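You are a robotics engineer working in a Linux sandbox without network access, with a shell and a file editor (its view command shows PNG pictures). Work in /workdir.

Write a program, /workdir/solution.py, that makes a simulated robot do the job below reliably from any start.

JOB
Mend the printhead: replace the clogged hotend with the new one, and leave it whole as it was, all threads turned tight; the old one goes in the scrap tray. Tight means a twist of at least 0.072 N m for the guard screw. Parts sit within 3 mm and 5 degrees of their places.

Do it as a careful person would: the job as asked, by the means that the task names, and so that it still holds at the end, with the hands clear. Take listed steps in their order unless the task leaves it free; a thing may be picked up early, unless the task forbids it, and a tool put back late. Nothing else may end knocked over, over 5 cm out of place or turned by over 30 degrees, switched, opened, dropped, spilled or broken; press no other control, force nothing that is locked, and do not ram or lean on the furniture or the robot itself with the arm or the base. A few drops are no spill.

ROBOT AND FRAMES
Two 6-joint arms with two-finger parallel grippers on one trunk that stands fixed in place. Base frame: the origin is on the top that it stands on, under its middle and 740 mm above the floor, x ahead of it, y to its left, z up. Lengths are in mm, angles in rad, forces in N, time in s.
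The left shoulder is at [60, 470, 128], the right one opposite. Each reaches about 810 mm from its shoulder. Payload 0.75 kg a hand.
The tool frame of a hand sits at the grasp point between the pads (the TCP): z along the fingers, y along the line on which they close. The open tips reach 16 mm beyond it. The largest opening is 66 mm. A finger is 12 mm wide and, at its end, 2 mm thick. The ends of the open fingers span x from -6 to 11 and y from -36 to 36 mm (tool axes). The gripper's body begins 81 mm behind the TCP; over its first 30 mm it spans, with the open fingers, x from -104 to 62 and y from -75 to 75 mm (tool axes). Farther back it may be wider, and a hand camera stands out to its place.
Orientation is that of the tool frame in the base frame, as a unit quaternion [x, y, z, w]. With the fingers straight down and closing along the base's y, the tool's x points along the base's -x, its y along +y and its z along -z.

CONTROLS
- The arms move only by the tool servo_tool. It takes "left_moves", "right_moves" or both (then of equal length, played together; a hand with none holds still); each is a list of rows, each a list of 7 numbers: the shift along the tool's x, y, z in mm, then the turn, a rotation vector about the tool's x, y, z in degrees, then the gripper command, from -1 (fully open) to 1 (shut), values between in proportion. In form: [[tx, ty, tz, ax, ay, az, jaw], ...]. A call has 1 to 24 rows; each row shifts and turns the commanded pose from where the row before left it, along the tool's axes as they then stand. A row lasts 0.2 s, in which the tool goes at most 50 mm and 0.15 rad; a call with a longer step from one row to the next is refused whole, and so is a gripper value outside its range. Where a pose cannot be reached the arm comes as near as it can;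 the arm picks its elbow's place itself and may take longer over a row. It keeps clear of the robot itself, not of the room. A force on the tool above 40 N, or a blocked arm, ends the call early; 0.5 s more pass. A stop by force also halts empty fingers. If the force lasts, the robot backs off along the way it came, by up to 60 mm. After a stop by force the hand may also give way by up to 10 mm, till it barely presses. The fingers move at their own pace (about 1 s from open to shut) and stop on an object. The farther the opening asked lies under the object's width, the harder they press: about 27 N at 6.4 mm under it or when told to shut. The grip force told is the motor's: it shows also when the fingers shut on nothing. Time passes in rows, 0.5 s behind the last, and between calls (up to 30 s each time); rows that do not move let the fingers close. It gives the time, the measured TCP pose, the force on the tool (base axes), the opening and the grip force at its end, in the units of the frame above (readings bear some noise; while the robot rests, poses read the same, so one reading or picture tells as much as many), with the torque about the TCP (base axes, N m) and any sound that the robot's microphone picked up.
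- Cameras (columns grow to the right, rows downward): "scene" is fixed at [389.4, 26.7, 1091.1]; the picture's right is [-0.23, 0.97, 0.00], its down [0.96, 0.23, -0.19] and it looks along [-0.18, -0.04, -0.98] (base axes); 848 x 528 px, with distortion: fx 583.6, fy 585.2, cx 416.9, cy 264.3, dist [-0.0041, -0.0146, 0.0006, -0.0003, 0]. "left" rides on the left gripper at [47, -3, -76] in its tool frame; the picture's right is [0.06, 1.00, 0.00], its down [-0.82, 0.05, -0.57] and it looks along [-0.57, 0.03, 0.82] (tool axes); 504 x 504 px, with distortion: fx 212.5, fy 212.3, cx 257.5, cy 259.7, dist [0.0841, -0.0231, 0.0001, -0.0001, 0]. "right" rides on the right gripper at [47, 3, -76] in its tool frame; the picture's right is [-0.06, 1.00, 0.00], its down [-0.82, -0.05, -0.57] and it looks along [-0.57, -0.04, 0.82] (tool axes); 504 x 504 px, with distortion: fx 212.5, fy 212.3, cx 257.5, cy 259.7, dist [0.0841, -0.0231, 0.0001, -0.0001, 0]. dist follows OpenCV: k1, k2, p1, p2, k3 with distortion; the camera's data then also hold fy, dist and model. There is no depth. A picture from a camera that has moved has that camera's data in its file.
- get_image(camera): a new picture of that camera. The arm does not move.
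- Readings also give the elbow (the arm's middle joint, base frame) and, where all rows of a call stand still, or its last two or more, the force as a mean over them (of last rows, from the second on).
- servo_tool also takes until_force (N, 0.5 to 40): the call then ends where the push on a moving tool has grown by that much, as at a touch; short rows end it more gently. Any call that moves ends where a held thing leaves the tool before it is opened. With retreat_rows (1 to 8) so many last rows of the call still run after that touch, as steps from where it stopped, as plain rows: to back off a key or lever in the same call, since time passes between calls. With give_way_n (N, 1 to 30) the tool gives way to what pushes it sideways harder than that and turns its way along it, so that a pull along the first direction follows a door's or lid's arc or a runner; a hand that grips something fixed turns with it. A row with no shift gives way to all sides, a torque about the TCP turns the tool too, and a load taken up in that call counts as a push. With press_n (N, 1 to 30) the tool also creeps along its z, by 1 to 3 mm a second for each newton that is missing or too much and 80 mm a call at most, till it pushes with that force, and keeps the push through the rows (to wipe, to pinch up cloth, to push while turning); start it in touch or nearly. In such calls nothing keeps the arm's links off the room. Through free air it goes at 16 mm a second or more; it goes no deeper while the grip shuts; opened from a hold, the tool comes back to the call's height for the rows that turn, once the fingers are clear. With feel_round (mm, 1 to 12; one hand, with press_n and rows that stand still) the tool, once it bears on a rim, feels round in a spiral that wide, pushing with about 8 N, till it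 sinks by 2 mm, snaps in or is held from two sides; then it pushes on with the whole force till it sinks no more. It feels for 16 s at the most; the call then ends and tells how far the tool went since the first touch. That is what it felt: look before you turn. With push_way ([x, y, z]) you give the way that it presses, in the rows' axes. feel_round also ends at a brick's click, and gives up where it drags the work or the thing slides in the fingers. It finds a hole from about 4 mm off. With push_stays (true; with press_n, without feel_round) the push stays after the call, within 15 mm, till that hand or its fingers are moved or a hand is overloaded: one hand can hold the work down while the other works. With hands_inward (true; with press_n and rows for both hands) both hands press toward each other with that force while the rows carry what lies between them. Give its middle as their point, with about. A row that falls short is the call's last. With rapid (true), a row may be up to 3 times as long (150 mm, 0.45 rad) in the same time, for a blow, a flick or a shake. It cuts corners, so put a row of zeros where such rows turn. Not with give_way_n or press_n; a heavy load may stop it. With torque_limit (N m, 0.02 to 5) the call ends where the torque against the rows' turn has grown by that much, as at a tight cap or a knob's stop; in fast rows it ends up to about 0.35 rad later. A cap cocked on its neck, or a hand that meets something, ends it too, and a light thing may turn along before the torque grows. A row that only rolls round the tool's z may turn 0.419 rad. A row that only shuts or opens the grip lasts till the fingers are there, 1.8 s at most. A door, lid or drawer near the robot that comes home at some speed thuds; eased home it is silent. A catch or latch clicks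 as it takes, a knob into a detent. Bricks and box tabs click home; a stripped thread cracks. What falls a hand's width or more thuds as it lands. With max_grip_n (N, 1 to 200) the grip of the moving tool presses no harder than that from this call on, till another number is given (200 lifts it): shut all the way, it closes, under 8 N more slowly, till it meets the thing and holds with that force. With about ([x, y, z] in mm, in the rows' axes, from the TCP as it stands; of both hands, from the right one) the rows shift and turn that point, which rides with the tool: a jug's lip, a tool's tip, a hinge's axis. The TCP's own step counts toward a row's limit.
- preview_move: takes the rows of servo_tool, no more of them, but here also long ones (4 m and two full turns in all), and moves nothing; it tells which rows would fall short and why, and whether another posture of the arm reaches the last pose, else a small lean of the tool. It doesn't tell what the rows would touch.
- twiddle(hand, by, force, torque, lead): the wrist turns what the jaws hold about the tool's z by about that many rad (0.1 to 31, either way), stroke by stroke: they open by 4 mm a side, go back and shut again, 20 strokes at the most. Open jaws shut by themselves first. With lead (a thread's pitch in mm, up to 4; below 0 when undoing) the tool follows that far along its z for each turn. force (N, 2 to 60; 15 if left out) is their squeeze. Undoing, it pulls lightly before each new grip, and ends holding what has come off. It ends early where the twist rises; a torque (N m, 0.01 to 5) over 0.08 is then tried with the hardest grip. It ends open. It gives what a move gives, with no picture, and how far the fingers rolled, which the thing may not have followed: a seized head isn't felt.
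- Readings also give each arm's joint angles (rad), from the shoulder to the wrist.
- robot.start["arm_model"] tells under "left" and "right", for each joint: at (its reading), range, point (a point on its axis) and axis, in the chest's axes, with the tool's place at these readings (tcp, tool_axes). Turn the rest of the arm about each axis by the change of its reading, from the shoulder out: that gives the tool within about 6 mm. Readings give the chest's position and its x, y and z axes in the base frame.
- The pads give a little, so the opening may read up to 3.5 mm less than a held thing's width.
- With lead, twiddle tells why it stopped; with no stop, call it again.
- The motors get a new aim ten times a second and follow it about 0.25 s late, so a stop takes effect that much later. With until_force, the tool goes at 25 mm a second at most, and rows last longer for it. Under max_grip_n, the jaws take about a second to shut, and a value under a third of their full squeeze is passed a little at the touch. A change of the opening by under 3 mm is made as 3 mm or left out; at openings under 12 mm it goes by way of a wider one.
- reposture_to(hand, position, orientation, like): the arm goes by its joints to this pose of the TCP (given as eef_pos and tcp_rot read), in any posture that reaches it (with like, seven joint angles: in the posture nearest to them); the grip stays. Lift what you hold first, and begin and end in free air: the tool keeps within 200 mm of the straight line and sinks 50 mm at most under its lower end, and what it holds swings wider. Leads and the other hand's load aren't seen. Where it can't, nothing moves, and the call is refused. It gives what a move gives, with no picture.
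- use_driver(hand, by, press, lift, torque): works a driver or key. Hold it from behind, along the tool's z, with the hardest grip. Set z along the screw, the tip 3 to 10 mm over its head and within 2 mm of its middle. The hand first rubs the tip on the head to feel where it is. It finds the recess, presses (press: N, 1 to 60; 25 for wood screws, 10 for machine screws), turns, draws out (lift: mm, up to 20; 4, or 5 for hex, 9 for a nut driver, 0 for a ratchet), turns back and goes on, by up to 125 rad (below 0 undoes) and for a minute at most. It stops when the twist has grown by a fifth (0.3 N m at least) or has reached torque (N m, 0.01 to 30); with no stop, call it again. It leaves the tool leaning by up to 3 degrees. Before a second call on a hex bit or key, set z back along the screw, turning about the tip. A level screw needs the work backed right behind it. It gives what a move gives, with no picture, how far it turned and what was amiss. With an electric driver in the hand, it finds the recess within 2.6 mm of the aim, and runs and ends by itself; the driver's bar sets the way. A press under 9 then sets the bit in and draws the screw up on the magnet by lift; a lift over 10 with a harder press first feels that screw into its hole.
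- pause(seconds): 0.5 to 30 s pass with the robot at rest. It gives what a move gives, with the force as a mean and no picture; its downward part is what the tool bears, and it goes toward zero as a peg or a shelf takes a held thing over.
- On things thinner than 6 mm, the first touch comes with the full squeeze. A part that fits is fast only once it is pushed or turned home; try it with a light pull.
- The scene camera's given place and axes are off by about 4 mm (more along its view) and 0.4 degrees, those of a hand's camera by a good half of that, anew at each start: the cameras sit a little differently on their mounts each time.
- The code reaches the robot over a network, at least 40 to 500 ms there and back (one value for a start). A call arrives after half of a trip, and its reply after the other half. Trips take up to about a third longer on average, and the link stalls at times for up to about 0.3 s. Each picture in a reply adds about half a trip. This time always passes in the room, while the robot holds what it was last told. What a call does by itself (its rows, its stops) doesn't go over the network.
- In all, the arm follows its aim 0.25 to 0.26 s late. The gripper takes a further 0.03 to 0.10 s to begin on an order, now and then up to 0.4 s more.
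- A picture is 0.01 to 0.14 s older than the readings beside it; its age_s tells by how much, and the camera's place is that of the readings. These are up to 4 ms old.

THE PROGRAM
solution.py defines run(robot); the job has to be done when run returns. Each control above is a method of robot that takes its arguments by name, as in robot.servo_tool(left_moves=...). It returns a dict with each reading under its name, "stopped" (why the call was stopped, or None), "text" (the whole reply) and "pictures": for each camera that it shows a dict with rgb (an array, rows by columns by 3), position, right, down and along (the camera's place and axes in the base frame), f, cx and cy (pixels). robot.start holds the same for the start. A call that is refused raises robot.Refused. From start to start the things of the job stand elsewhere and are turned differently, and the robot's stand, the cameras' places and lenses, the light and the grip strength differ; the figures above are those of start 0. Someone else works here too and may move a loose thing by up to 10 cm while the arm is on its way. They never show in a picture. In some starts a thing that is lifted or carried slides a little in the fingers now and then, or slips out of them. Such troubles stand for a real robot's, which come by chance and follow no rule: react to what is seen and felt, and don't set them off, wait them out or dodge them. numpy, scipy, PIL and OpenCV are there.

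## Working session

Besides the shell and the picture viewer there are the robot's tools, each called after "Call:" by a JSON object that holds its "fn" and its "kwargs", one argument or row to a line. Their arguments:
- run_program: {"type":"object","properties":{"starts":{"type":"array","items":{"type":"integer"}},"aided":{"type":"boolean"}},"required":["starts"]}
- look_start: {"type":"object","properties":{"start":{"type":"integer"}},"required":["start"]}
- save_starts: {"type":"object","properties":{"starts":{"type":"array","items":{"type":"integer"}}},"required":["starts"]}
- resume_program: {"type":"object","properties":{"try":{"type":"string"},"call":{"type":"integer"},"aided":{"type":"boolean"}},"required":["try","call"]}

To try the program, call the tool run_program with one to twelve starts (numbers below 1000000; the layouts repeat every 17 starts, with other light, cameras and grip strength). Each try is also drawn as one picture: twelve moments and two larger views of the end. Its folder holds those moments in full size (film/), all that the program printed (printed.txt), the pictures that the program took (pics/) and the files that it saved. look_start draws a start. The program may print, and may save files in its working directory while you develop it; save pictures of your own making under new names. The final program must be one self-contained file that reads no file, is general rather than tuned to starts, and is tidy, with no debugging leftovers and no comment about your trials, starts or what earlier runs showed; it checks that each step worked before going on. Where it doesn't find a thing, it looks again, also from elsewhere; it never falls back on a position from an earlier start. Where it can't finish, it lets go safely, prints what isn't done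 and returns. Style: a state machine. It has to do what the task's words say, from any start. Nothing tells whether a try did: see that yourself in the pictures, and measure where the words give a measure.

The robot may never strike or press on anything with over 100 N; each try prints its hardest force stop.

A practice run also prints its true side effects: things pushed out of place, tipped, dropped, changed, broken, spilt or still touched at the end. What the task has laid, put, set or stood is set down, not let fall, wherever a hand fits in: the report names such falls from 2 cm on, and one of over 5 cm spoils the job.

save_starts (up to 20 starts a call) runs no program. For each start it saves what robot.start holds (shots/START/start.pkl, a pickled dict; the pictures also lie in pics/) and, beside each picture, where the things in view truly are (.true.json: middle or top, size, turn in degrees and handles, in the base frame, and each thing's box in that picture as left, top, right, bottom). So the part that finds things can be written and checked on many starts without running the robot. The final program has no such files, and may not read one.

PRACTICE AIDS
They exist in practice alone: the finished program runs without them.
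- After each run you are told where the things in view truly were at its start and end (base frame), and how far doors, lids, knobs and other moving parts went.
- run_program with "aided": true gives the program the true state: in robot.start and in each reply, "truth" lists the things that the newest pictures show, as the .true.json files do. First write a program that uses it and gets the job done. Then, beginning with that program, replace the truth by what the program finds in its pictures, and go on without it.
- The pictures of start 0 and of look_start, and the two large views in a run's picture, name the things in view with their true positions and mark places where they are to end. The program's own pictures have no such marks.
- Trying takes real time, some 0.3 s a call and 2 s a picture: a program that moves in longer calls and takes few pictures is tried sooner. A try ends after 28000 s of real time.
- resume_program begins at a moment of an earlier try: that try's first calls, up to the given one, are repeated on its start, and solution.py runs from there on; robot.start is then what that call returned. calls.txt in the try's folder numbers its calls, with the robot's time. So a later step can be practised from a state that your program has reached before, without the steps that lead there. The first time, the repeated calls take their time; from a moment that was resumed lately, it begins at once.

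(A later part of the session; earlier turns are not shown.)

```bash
            doubt = ((14, 0.07), (6, 0.04), (3, 0.015))[min(len(arm.sightings), 2)]
            self.bench.observe(arm, hand=doubt)
        if len(arm.sightings) < 2:
            raise Trouble(f"the {arm.side} camera does not show the printhead")

    def look_round(self):
        """Takes the free hands to their perches, and looks again for all that stands loose on the table."""
        free = [arm for arm in (self.far, self.near) if not self.bench.load(arm)]
        pictures = [arm.picture() for arm in free if self.bench.travel(arm, self.bench.perch(arm), FULL_OPENING, must=False)]
        pictures.append(self.bench.scene_picture())
        for thing in self.bench.all:
            if thing.on is None and thing is not self.nest and (thing.place is not None or thing in (self.leaflet, self.tray, self.block, self.driver, self.new)):
                self.bench.spot(thing, pictures, None if thing.place is None else 150)

    def map_room(self):
        """Notes where the table is bare."""
        for arm in self.arms:
            self.bench.travel(arm, self.bench.perch(arm), FULL_OPENING)
        self.room = self.bench.bare_table([arm.picture() for arm in self.arms] + [self.bench.scene_picture()])

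    # ---- taking and laying parts

    def grasp_for(self, arm, part, frame, grasps, least=4):
        """The best of the grasps for a part that lies at frame, or None."""
        others = [other for other in self.arms if other is not arm]
        ignore = [part, *others] + [self.nest] * int(part.on is self.carriage)
        options = ([frame @ grasp, shift(0, 0, 45) @ frame @ grasp] for grasp in grasps)
        poses = self.bench.choose(arm, options, 16, least, ignore=ignore, opening=part.opening, table=False, laden=False)
        return poses and inverse(frame) @ poses[0]

    def take(self, arm, part, grasps=None):
        """Shuts the fingers on a part, where it sits or lies."""
        bench, seated = self.bench, part.on is self.carriage
        grasps = sorted(grasps or part.grasps, key=lambda grasp: (round(tilt_of(grasp), 1), abs(arm.joints(part.pose @ grasp)[5]) > 2.2))
        for _ in range(4):
            grasp = self.grasp_for(arm, part, part.pose, grasps)
            if grasp is None:
                raise Trouble(f"the {arm.side} hand cannot get at the {part.name}")
            bench.travel(arm, shift(0, 0, 45) @ part.pose @ grasp, part.opening)
            if not seated:
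                part.doubt = part.doubt + np.diag(ON_TABLE) ** 2
            if bench.observe(arm) if seated else bench.sight(arm, part):
                break
        arm.move(shift(0, 0, 17) @ part.pose @ grasp, 14)
        if not seated:
            part.loosen((1.5, 1.5, 1, 0.006, 0.006, 0.03))
        if bench.observe(arm, part)[part] < 0.45 and not seated:
            raise Trouble(f"the {part.name} is gone from under the hand")
        arm.settle(shift(0, 0, 15) @ part.pose @ grasp, 0.8, 3)
        arm.move(part.pose @ grasp, 6, touch=True)
        arm.settle(part.pose @ grasp, 0.5, 4, (1, 1, 1))
        if abs(arm.grip(0) - part.width) > 2.5:
            arm.grip(part.opening)
            raise Trouble(f"the fingers did not shut on the {part.name} as they should")
        part.put(part.pose, arm, IN_HAND)

    def check_hold(self, arm, thing):
        """Makes sure that a thing is still in the fingers, and sees how it lies there now."""
        if arm.opening < thing.width - 4:
            raise Trouble(f"the {thing.name} has slipped from the fingers")
        for doubt in (IN_HAND, (5, 5, 5, 0.15, 0.15, 0.15)):
            thing.loosen(doubt)
            shares = self.bench.observe(arm, thing)
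            if shares[thing] > 0.6:
                break
        return shares

    def raised(self, part):
        """How far a part is above its seat."""
        return apply(inverse(self.carriage.pose), part.middle)[2] - part.shape.mark[2]

    def draw_off(self, part):
        """Lifts a part that the fingers hold off the carriage, rocking it where it binds. If it won't come, lets go."""
        arm, start = self.near, self.near.pose
        posts = apply(self.carriage.pose, (POST_X, 0, 42))
        rockings = [(X, 2.5), (Z, 1.5), (X, 2.5), (Y, 2)] if part is not self.guard else []
        for height in (8, part.meets + 4):
            arm.move(shift(0, 0, height) @ start, 2.5, touch=True)
            for axis, angle in rockings:
                if arm.pose[2, 3] - start[2, 3] > height - 2.7:
                    break
                turns = [spin(self.carriage.pose[:3, :3] @ axis, side * angle * DEG) for side in (1, 1, 1, -1, -1, -1) * 2 + (0, 0)]
                arm.follow([arm.joints(arm.reading_for(shift(0, 0, height) @ about(posts, turn) @ start)) for turn in turns], touch=True)
            self.carriage.loosen((0.8, 0.8, 1.5, 0.02, 0.02, 0.015))
            self.check_hold(arm, part)
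            stuck = self.carriage.place[2, 3] > 1.5 or tilt_of(self.carriage.place) > 0.025 or self.raised(part) < height - 4.5
            self.carriage.place = level(self.carriage.place, 0)
            self.carriage.loosen(JOLTED)
            if stuck:
                arm.move(shift(0, 0, 1) @ start, 3, touch=True)
                self.let_go(arm, part, self.carriage.pose, self.carriage)
                return False
        arm.move(shift(0, 0, part.lift) @ start, 8)
        self.check_hold(arm, part)
        return True

    def remove(self, part):
        if part.on is self.carriage:
            self.take(self.near, part)
            if not self.draw_off(part):
                raise Trouble(f"the {part.name} does not come off")

    def let_go(self, arm, part, frame, on=None):
        arm.ease()
        arm.grip(part.opening)
        part.put(frame, on, SEATED if on is self.carriage else ON_TABLE)
        arm.move(shift(0, 0, 45) @ arm.pose, 12)

    def lay(self, arm, part, frame):
        """Sets a part down at a level pose, feeling for the ground."""
        def aim(height):
            return shift(0, 0, height) @ frame @ inverse(part.place)

        self.bench.travel(arm, aim(45))
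        self.check_hold(arm, part)
        arm.move(aim(7), 13)
        for height in (-2, -4.5, -7):
            arm.move(aim(height), 2.5, touch=True)
            if arm.pose[2, 3] - aim(height)[2, 3] > 1.8:
                break
        if arm.pose[2, 3] - aim(0)[2, 3] > 5:
            raise Trouble(f"something is in the way under the {part.name}")
        self.let_go(arm, part, level(part.pose, frame[2, 3]))

    def free_spot(self, arm, part, towards, yaws, suits=lambda frame: True):
        """A place on the bare table, as near to a point as may be, for the part that a hand holds."""
        fingers = np.array([(0, side * (part.opening / 2 + 8), TIP) for side in (1, -1)])
        footprint = np.vstack([part.shape.points, apply(inverse(part.place), fingers)])
        waiting = [thing.middle[:2] for thing in (self.new, self.old) if thing.on is None]
        cells = grid(np.arange(-150, 450, 15), np.arange(-420, 421, 15))
        cells = cells[self.room(cells) > 14]

        def options():
            for cell in cells[np.argsort(np.linalg.norm(cells - towards, axis=1))][:500]:
                for yaw in yaws:
                    frame = flat(*cell, yaw, part.rest) @ shift(-part.grasps[0][0, 3])
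                    points = apply(frame, footprint)
                    if self.room(points).min() > 13 and all(np.linalg.norm(points[:, :2] - other, axis=1).min() > 75 for other in waiting):
                        poses = [shift(0, 0, up) @ frame @ inverse(part.place) for up in (0, 50)]
                        if all(map(arm.reaches, poses)) and suits(frame):
                            yield poses

        poses = self.bench.choose(arm, options(), 26, 8, opening=part.opening, table=False)
        if not poses:
            raise Trouble(f"no room on the table for the {part.name}")
        return poses[0] @ part.place

    def park(self, part):
        if part.on is self.near:
            side = unit(self.near.shoulder[:2] - self.nest.middle[:2])
            yaws = yaw_of(self.nest.pose) + np.array([0, 45, -45, 90, -90]) * DEG
            self.lay(self.near, part, self.free_spot(self.near, part, self.guard_place[:2] + 130 * side, yaws))
            self.bench.sight(self.near, part)

    @property
    def guard_place(self):
        return apply(self.nest.pose, GUARD.mark)

    def hand_over(self, part, giver, taker, grasps):
        """Lays a hotend down where the taker can get at it by one of the grasps."""
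        def suits(frame):
            return self.grasp_for(taker, part, frame, grasps, least=14) is not None

        yaws = yaw_of(part.pose) + np.array([0, 45, -45, 90, -90, 135, -135, 180]) * DEG
        self.lay(giver, part, self.free_spot(giver, part, (self.nest.middle[0], 0), yaws, suits))
        self.bench.sight(giver, part)

    # ---- putting parts in

    def install(self, part, grasps=None):
        """Takes a part from the table and lowers it onto its seat."""
        arm, bench = self.near, self.bench
        if part.on is not arm:
            self.take(arm, part, grasps)
            arm.move(shift(0, 0, 30) @ arm.pose, 10)

        def aim(height, offset=(0, 0)):
            return self.carriage.pose @ shift(*offset, height) @ inverse(part.place)

        bench.travel(arm, aim(part.lift + 6))
        self.check_hold(arm, part)
        arm.move(aim(part.meets + 6), 10)
        for offset in RETRY_OFFSETS:
            self.check_hold(arm, part)
            point = apply(part.place, (POST_X, 0, part.shape.mark[2] - 3))
            arm.settle(aim(part.meets + 2.5, offset), 0.5, 4, (1, 1, 0.4), point)
            bench.observe(arm, part)
            arm.settle(aim(part.meets + 2.5, offset), 0.3, 7, (1, 1, 0.2), point)
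            height, before = self.raised(part), np.inf
            while height > 0.6 and before - height > 1.2:
                arm.move(aim(max(height - 5.5, -2.5), offset), 2, touch=True)
                height, before = self.raised(part), height
            if height < part.meets - 4:
                break
            arm.move(aim(part.meets + 4), 4)
        else:
            raise Trouble(f"the {part.name} does not find its seat")
        self.let_go(arm, part, self.carriage.pose, self.carriage)
        self.check_seated(part)

    def check_seated(self, part):
        self.carriage.loosen(JOLTED)
        part.loosen((1, 1, 2.5, 0.03, 0.03, 0.02))
        share = self.bench.observe(self.near, part)[part]
        if share < 0.55 or self.raised(part) > 1.8 or tilt_of(part.place) > 3 * DEG:
            raise Trouble(f"the {part.name} does not sit right")
        part.put(self.carriage.pose, self.carriage, SEATED)

    # ---- the electric driver

    def work_screws(self, wanted):
        if any(screw.state != wanted for screw in self.screws):
            self.take_driver()
            self.set_bar(wanted == "tight")
            for screw in sorted(self.screws, key=lambda screw: norm(screw.middle - self.far.shoulder)):
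                if screw.state != wanted:
                    self.turn_screw(screw, wanted)
        if self.driver.on is self.far:
            self.set_bar(self.bar_as_found)
            self.stow_driver()

    def over(self, screw, height, turn=0.0):
        """The driver's pose with its tip over a screw's seat."""
        point = apply(self.carriage.pose @ screw.seat, (0, 0, height))
        return flat(*point[:2], self.far.heading(point) - np.pi / 2 + turn, point[2])

    def read_bar(self, picture):
        """Sees toward which side the bar's red end points, and whether it sticks out."""
        frame = inverse(picture.camera) @ self.driver.pose
        bars = list(itertools.product((1, -1), (False, True)))
        nudged = [frame @ shift(x, 0, z) for x in (0, -1, 1) for z in (0, -1, 1)]
        self.bar = max(bars, key=lambda bar: contrast(picture, bar_shape(*bar), nudged, 1.6).max())

    def take_driver(self):
        bench, far, driver = self.bench, self.far, self.driver
        if driver.on is far:
            return
        holds = [leaning((0, 0, 146), np.pi / 2, tilt * DEG) for tilt in (36, 40, 44, 48)]
        hold = next((hold for hold in holds if all(far.reaches(self.over(screw, HEAD_TOP + 35) @ hold) for screw in self.screws)), holds[-1])
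        for _ in range(4):
            ways = sorted((driver.pose, driver.pose @ spin(Z, np.pi)), key=lambda way: -way[:2, 1] @ (driver.middle - far.shoulder)[:2])
            poses = bench.choose(far, ([way @ hold @ shift(0, 0, -back) for back in (0, 75)] for way in ways), 8, 0, ignore=[driver], opening=FULL_OPENING)
            if not poses:
                raise Trouble("the far hand cannot get at the driver")
            driver.put(poses[0] @ inverse(hold), doubt=(5, 5, 2, 0.03, 0.03, 0.08))
            bench.travel(far, poses[1], FULL_OPENING)
            if bench.sight(far, driver):
                break
        far.move(driver.pose @ hold @ shift(0, 0, -38), 14)
        driver.loosen((2, 2, 1.5, 0.02, 0.02, 0.04))
        self.block.put(flat(*apply(driver.pose, (0, 0, 60))[:2], yaw_of(self.block.pose)))
        picture = far.picture()
        if bench.observe(far, driver, self.block, picture=picture)[driver] < 0.5:
            raise Trouble("the driver is gone from before the hand")
        self.read_bar(picture)
        self.bar_as_found = self.bar[1] if self.bar_as_found is None else self.bar_as_found
        self.driver_home = inverse(self.block.pose) @ flat(*self.block.pose[:2, 3], yaw_of(driver.pose))
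        far.move(driver.pose @ hold, 10, touch=True)
        far.settle(driver.pose @ hold, 0.8, 4)
        if abs(far.grip(0) - driver.width) > 3:
            far.grip(FULL_OPENING)
            raise Trouble("the fingers did not shut on the driver as they should")
        driver.put(driver.pose, far)
        self.check_hold(far, driver)
        for height, step in ((16, 3), (BLOCK_TOP + 4, 8), (BLOCK_TOP + 30, 13)):
            far.move(self.block.pose @ self.driver_home @ shift(0, 0, height) @ inverse(driver.place), step, touch=height < 80)
        self.check_hold(far, driver)

    def stow_driver(self):
        bench, far, driver, block = self.bench, self.far, self.driver, self.block

        def aim(height, x=0, y=0):
            return block.pose @ self.driver_home @ shift(x, y, height) @ inverse(driver.place)

        for _ in range(3):
            poses = bench.choose(far, ([aim(BLOCK_TOP + 26, x, y)] for y in (-62, -45) for x in (22, -22)), 14, 0)
            bench.travel(far, poses[0] if poses else aim(BLOCK_TOP + 26))
            self.check_hold(far, driver)
            block.loosen(ON_TABLE)
            if bench.sight(far, block):
                break
        far.move(aim(BLOCK_TOP + 16), 14)
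        tip = driver.place[:3, 3]
        for x, y in ((0, 0), (0, 3.5), (0, -3.5), (3.5, 0), (-3.5, 0), (0, 7), (0, -7)):
            far.move(aim(BLOCK_TOP + 6, x, y), 5)
            far.settle(aim(BLOCK_TOP + 5, x, y), 0.7, 4, (1, 1, 0.3), tip)
            far.move(aim(BLOCK_TOP - 6, x, y), 3, touch=True)
            if driver.pose[2, 3] < block.pose[2, 3] + BLOCK_TOP - 3:
                break
        else:
            raise Trouble("the driver does not find its hole")
        for height in (BLOCK_TOP - 16, 14, DRIVER_REST - 1):
            far.move(aim(height, x, y), 7 if height > 10 else 3, touch=True)
            if driver.pose[2, 3] > block.pose[2, 3] + height + 6:
                raise Trouble("the driver does not go into its hole")
        far.ease()
        far.grip(FULL_OPENING)
        driver.put(level(driver.pose, DRIVER_REST), doubt=(3, 3, 2, 0.03, 0.03, 0.05))
        far.move(far.pose @ shift(0, 0, -75), 14)
        bench.sight(far, driver)

    def set_bar(self, driving):
        """Pinches the bar's end in with the near hand, while the far hand holds the driver out to it."""
        bench, near, far, driver = self.bench, self.near, self.far, self.driver
        if self.bar[1] == driving:
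            return
        side = -self.bar[0] if driving else self.bar[0]
        pinch = leaning((3 * side, -5, 109), -np.pi / 2, 70 * DEG) @ spin(Z, -side * 14 * DEG) @ shift(0, 0, -TIP) @ PAD
        yaw = far.heading(near.shoulder) - np.pi / 2
        stations = [flat(x, y, yaw, z) @ spin(X, 15 * DEG) @ shift(0, 0, -102)
                    for z in (260, 300) for x in (170, 140, 210, 250) for y in (0, 40, -40)]
        near_gap = bench.clearance(near, [far], FULL_OPENING)
        fitting = [station for station in stations
                   if all(near.reaches(tool) and near_gap(near.joints(tool)) > MARGIN for tool in (station @ pinch, station @ pinch @ shift(0, 0, -70)))]
        bench.travel(near, bench.perch(near), FULL_OPENING)
        poses = bench.choose(far, ([station @ inverse(driver.place)] for station in fitting))
        if not poses:
            raise Trouble("no room to switch the driver")
        bench.travel(far, poses[0])
        self.check_hold(far, driver)
        bench.travel(near, driver.pose @ pinch @ shift(0, 0, -70))
        for back, doubt in ((32, (5, 5, 5, 0.03, 0.03, 0.03)), (0, (2, 2, 2, 0.02, 0.02, 0.02))):
            driver.loosen(doubt)
            if bench.observe(near, driver)[driver] < 0.45:
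                raise Trouble("the near camera does not show the driver")
            near.move(driver.pose @ pinch @ shift(0, 0, -back), 10)
            near.settle(driver.pose @ pinch @ shift(0, 0, -back), 0.8, 4, (1, 1, 1))
        for force in (8, 18, 32):
            if near.grip(0, max_grip_n=force) < 47.5 or "click" in near.heard:
                break
        near.grip(FULL_OPENING, max_grip_n=200)
        near.move(near.pose @ shift(0, 0, -70), 14)
        driver.loosen(IN_HAND)
        picture = near.picture()
        bench.observe(near, driver, picture=picture)
        self.read_bar(picture)
        bench.travel(near, bench.perch(near))
        self.check_hold(far, driver)
        if self.bar[1] != driving:
            raise Trouble("the driver's bar did not switch")

    def turn_screw(self, screw, wanted):
        """Sets the bit into a screw under the near camera's eyes, and pushes, which makes the driver run."""
        bench, near, far, driver = self.bench, self.near, self.far, self.driver
        top = HEAD_TOP + (THREAD if wanted == "tight" else 0)
        poses = bench.choose(far, ([self.over(screw, top + 24, turn * DEG) @ inverse(driver.place)] for turn in (0, 10, -10, 20, -20)),
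                             ignore=[self.nest, near])
        if not poses:
            raise Trouble(f"the driver does not reach the {screw.name}")
        turn = yaw_of(poses[0] @ driver.place) - yaw_of(self.over(screw, 0))

        def aim(height):
            return self.over(screw, height, turn) @ inverse(driver.place)

        bench.travel(far, poses[0])
        self.check_hold(far, driver)
        far.move(aim(top + 7), 6)
        pairs = ([near.facing(screw.middle, side + swing, tilt, distance, 33) for side in (38, -38)]
                 for swing in (0, 20, -20, 40, -40) for distance in (235, 265) for tilt in (22, 12))
        views = bench.choose(near, pairs, 18, 8)
        if not views:
            raise Trouble(f"no clear view of the {screw.name}")
        views.sort(key=lambda view: norm(view[:3, 3] - near.pose[:3, 3]))
        driver.loosen((2, 2, 2, 0.01, 0.01, 0.01))
        for view in views:
            bench.travel(near, view, FULL_OPENING)
            if bench.observe(near, driver)[driver] < 0.45:
                raise Trouble("the near camera does not show the bit")
        for _ in range(2):
            far.settle(aim(top + 2.5), 0.45, 6, (1, 1, 0.3), driver.place[:3, 3])
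            bench.observe(near, driver)
        far.move(aim(top - 3), 2, touch=True)
        heights = []
        for force in far.press([4, 8] + [13] * 9):
            heights.append(driver.pose[2, 3])
        far.move(aim(HEAD_TOP + THREAD + 2), 2, touch=True)
        far.move(aim(HEAD_TOP + THREAD + 22), 7)
        screw.state = wanted
        screw.put(self.guard.pose @ screw.seat @ shift(0, 0, THREAD * (wanted == "loose")), self.guard, SEATED)

    # ---- when a step fails

    def recover(self):
        raise SystemExit

    def give_up(self, state):
        pass


def run(robot):
    Job(robot).run()
E
python3 - <<'E'
s=open('/workdir/src/50_bench.py').read()
s=s.replace("def clearance(self, arm, ignore=(), opening=None, table=True):","def clearance(self, arm, ignore=(), opening=None, table=True, laden=True):")
s=s.replace("thing.shape.points) for thing in load])","thing.shape.points) for thing in load if laden])")
open('/workdir/src/50_bench.py','w').write(s)
E
cat > dev/harness.py <<'E'


# ---- development harness
import pickle as _pk, glob as _glob, time as _time, traceback as _tb
np.set_printoptions(suppress=True, linewidth=220, precision=2)
_K = np.array([1, 1, 1, 1 / DEG, 1 / DEG, 1 / DEG])
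_LOG = open('trace.txt', 'w')
def T(*a): print(*a, file=_LOG, flush=True)
class Tap:
    def __init__(s, r): s._r = r; s.start = r.start; s.Refused = r.Refused; s.log = []; s.n = 0; s.truth = {}; s.clock = 0
    def __getattr__(s, k):
        f = getattr(s._r, k)
        def g(**kw):
            r = f(**kw); s.n += 1; s.clock = r.get('clock', s.clock)
            if 'truth' in r: s.truth = r['truth']
            if r.get('heard') or r.get('stopped'): T(f'[{s.n}] !!', r.get('heard'), r.get('stopped'))
            s.log.append((s.n, k, kw, {a: b for a, b in r.items() if a not in ('pictures', 'text')})); return r
        return g
_TRUE = {'fan guard': ('fan guard', (-26, 0, 53.5)), 'fan duct': ('fan duct', (-26, 0, 29)), 'neck clamp': ('neck clamp', (-7, 0, 34.5)), 'new hotend': ('new hotend', (-32, 0, 23)),
         'clogged hotend': ('clogged hotend', (-32, 0, 23)), 'carriage': ('printhead carriage', (0, 0, 30)), 'electric driver': ('electric cross screwdriver shaft', (0, 0, 0)),
         'tool block': ('tool block', (0, 42.5, 35)), 'scrap tray': ('scrap tray', (0, 0, 13)), 'small fan': ('small fan', (-29, 0, 49))}
def tru(job, th):
    n, p = _TRUE.get(th.name, (None, None))
    for t in job.robot.truth or []:
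        if t['name'] == n and ('pivot' if 'shaft' in n else 'centre') in t:
            c = np.array(t['pivot' if 'shaft' in n else 'centre'], float)
            return f' est{apply(th.pose, p).round(1)} true{c} y{(yaw_of(th.pose)/DEG-90+180)%360-180:.1f}/{t.get("yaw")} t{tilt_of(th.pose)/DEG:.1f}/{t.get("tilt", t.get("axis"))}'
    return ''
def scr(job): return [(t['centre'], t['yaw'], t['tilt']) for t in job.robot.truth or [] if t['name'] == 'guard screw']
def dump(job):
    ref = lambda o: None if o is None else ('arm', o.side) if isinstance(o, Arm) else ('thing', o.name)
    return dict(n=job.robot.n, near=job.near.side, arms=[{k: v for k, v in a.__dict__.items() if k not in ('robot', 'reply')} for a in job.arms],
                things={t.name: dict(on=ref(t.on), place=t.place, doubt=t.doubt, state=getattr(t, 'state', None)) for t in job.bench.all},
                job={k: v for k, v in job.__dict__.items() if k in ('bar', 'bar_as_found', 'driver_home', 'room')}, scene=job.bench.scene_change)
def undump(job, d, reply):
    job.robot.n = d['n']; arms = {a.side: a for a in job.arms}; th = {t.name: t for t in job.bench.all}
    for a, v in zip(job.arms, d['arms']):
        a.__dict__.update(v); a.robot = job.robot
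        if reply: a.note(reply)
    job.near = arms[d['near']]; job.far = [a for a in job.arms if a is not job.near][0]
    for n, v in d['things'].items():
        t = th[n]; t.place, t.doubt = v['place'], v['doubt']; t.on = v['on'] and (arms if v['on'][0] == 'arm' else th)[v['on'][1]]
        if v['state']: t.state = v['state']
    job.__dict__.update(d['job']); job.bench.scene_change = d['scene']
def ck(job, name):
    T(f'=== {name} call {job.robot.n} t={job.robot.clock:.0f}'); _pk.dump(dump(job), open(f'ck_{job.robot.n}.pkl', 'wb'))
def instrument(job, stop=None):
    b = job.bench; obs = b.observe
    def observe(arm, *subjects, picture=None, **kw):
        picture = picture or arm.picture(); before = arm.pose; d0 = dump(job); n0 = len(arm.sightings); s0 = arm.slack
        sh = obs(arm, *subjects, picture=picture, **kw); n = job.robot.n
        _pk.dump(dict(rgb=picture.rgb.astype('uint8'), clear=picture.clear > 0, focal=picture.focal, centre=picture.centre, dist=picture.dist, cam=arm.pose @ arm.mount, cam0=picture.camera,
                      tool=arm.pose, read=arm.read, truth=job.robot.truth, side=arm.side, before=d0, subjects=[s.name for s in subjects], kw=kw,
                      placed={t.name: t.pose for t in b.things}, drawn=[t.name for t in sh]), open(f'o_{n}.pkl', 'wb'))
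        T(f'[{n}] obs {arm.side[0]}', (twist_of(inverse(before) @ arm.pose) * _K).round(1) if arm.slack is not s0 else '-', ' '.join(f'{t.name.split()[-1][:5]}:{v:.2f}' for t, v in sh.items()), *[tru(job, s) for s in subjects])
        return sh
    b.observe = observe; sp = b.spot
    def spot(thing, *a, **kw):
        r = sp(thing, *a, **kw); T(f'[{job.robot.n}] spot', thing.name, r and (thing.pose[:2, 3].round(), round(yaw_of(thing.pose) / DEG)), tru(job, thing) if r else ''); return r
    b.spot = spot
    for name in [k for k in vars(Job) if not k.startswith('_') and callable(vars(Job)[k]) and k not in ('run', 'over', 'raised', 'grasp_for', 'check_hold', 'read_bar')]:
        def wrapd(f=getattr(job, name), name=name):
            def g(*a, **kw):
                if f.__func__.__code__.co_argcount == 1 and name not in ('map_room', 'look_round'): ck(job, name)
                else: T(f'[{job.robot.n}] t={job.robot.clock:.0f} >', name, *[getattr(x, 'name', getattr(x, 'side', '')) for x in a])
                if name == stop: raise SystemExit
                return f(*a, **kw)
            return g
        setattr(job, name, wrapd())
def begin(robot, resume=None, stop=None):
    robot = Tap(robot)
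    if resume:
        run_, call = resume; d = _pk.load(open(_glob.glob(f'/workdir/runs/{run_}*/ck_{call}.pkl')[0], 'rb'))
        reply = robot.start if 'left_eef_pos' in robot.start else robot._r.pause(seconds=0.5)
        robot.start = _pk.load(open('/workdir/shots/2/start.pkl', 'rb')); job = Job(robot); undump(job, d, reply)
        if reply is not robot._r.start: robot.n += 1
    else: job = Job(robot)
    instrument(job, stop); return job
def harness(robot, body, resume=None, stop=None):
    job = begin(robot, resume, stop)
    try: body(job)
    except SystemExit: print('stopped')
    except BaseException: _tb.print_exc(limit=-3); T(_tb.format_exc())
    finally: ck(job, 'end'); _pk.dump(job.robot.log, open('log.pkl', 'wb')); print('t', job.robot.clock, 'calls', job.robot.n)
E
cat > dev/mk.sh <<'E'
#!/bin/bash
# usage: mk.sh 'python expression for run(robot)' [extra files]
cd /workdir; e="$1"; shift; cat src/*.py dev/harness.py "$@" > solution.py; printf "\n\ndef run(robot):\n    $e\n" >> solution.py; python3 -m py_compile solution.py; python3 -m pyflakes solution.py 2>/dev/null | head
E
python3 - <<'E'
s=open('/workdir/src/50_bench.py').read()
a=s.index("    def bare_table"); b=s.index("    # ---- moving among")
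s=s[:a].rstrip()+'\n\n'+s[b:]
s=s.replace('''class Bench:''','''class Room:
    """A map, made from pictures, of how far each spot lies from anything but bare table."""

    CORNER, STEP = np.array([-200.0, -480.0]), 4.0

    def __init__(self, pictures):
        xs, ys = (np.arange(low, high, self.STEP) for low, high in zip(self.CORNER, (500, 480)))
        cells = grid(xs, ys, [0.0]).reshape(len(xs), len(ys), 3)
        central = (np.abs(cells[..., 0] - 120) < 170) & (np.abs(cells[..., 1]) < 350)
        bare = np.zeros(central.shape, bool)
        for picture in pictures:
            shown = picture.shows(cells) & (apply(inverse(picture.camera), cells)[..., 2] > 30)
            colour = sample(picture.log, picture.pixels(cells)) @ np.transpose([PALE, GREEN, BRIGHT])
            off = np.abs(colour - np.median(colour[shown & central], axis=0))
            bare |= shown & (off < (0.17, 0.07, 0.6)).all(2)
        self.map = cv2.distanceTransform(np.uint8(np.pad(bare[1:-1, 1:-1], 1)), cv2.DIST_L2, 5) * self.STEP

    def __call__(self, points):
        return sample(self.map, ((points[:, :2] - self.CORNER) / self.STEP)[:, ::-1])


class Bench:''')
open('/workdir/src/50_bench.py','w').write(s)
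s=open('/workdir/src/60_job.py').read().replace("self.bench.bare_table(","Room(")
open('/workdir/src/60_job.py','w').write(s)
s=open('/workdir/dev/harness.py').read().replace("'driver_home', 'room')}, scene","'driver_home')}, room=job.room and job.room.map, scene").replace("job.__dict__.update(d['job']);","job.__dict__.update(d['job']); job.room = Room.__new__(Room); job.room.map = d['room'];")
open('/workdir/dev/harness.py','w').write(s)
s=open('/workdir/dev/sn.py').read().replace("src/[1-4]*.py","src/*.py")
open('/workdir/dev/sn.py','w').write(s)
E
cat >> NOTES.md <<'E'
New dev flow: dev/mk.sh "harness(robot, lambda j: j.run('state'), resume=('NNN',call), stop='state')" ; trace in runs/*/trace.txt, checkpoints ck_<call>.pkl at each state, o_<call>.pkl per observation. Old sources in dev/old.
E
dev/mk.sh "harness(robot, lambda j: j.run(), stop='unscrew')"
```

```text
(no output)
```

```bash
cd /workdir && wc -l src/*.py dev/*.py && cat dev/mk.sh
```

```text
    97 src/10_geometry.py
   323 src/20_vision.py
   156 src/30_shapes.py
   276 src/40_arm.py
   242 src/50_bench.py
   618 src/60_job.py
    59 dev/ba0.py
    58 dev/ba_f.py
    39 dev/base0.py
    19 dev/crop.py
    31 dev/dbg.py
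    41 dev/dims.py
    20 dev/e1.py
    13 dev/e10.py
    20 dev/e11.py
    18 dev/e12.py
    18 dev/e13.py
    16 dev/e14.py
    23 dev/e15.py
    11 dev/e16.py
    13 dev/e17.py
    17 dev/e18.py
    15 dev/e19.py
    26 dev/e2.py
    14 dev/e20.py
    16 dev/e21.py
    16 dev/e22.py
    16 dev/e23.py
    15 dev/e24.py
    26 dev/e25.py
    15 dev/e26.py
    15 dev/e27.py
    26 dev/e28.py
    23 dev/e29.py
    42 dev/e3.py
    21 dev/e4.py
    15 dev/e5.py
    18 dev/e6.py
    22 dev/e7.py
    14 dev/e8.py
    18 dev/e9.py
    84 dev/harness.py
    20 dev/kin.py
    19 dev/lay.py
    13 dev/plot.py
    43 dev/sn.py
    20 dev/srch.py
    44 dev/vis0.py
    89 dev/x.py
  2833 total
#!/bin/bash
# usage: mk.sh 'python expression for run(robot)' [extra files]
cd /workdir; e="$1"; shift; cat src/*.py dev/harness.py "$@" > solution.py; printf "\n\ndef run(robot):\n    $e\n" >> solution.py; python3 -m py_compile solution.py; python3 -m pyflakes solution.py 2>/dev/null | head
```

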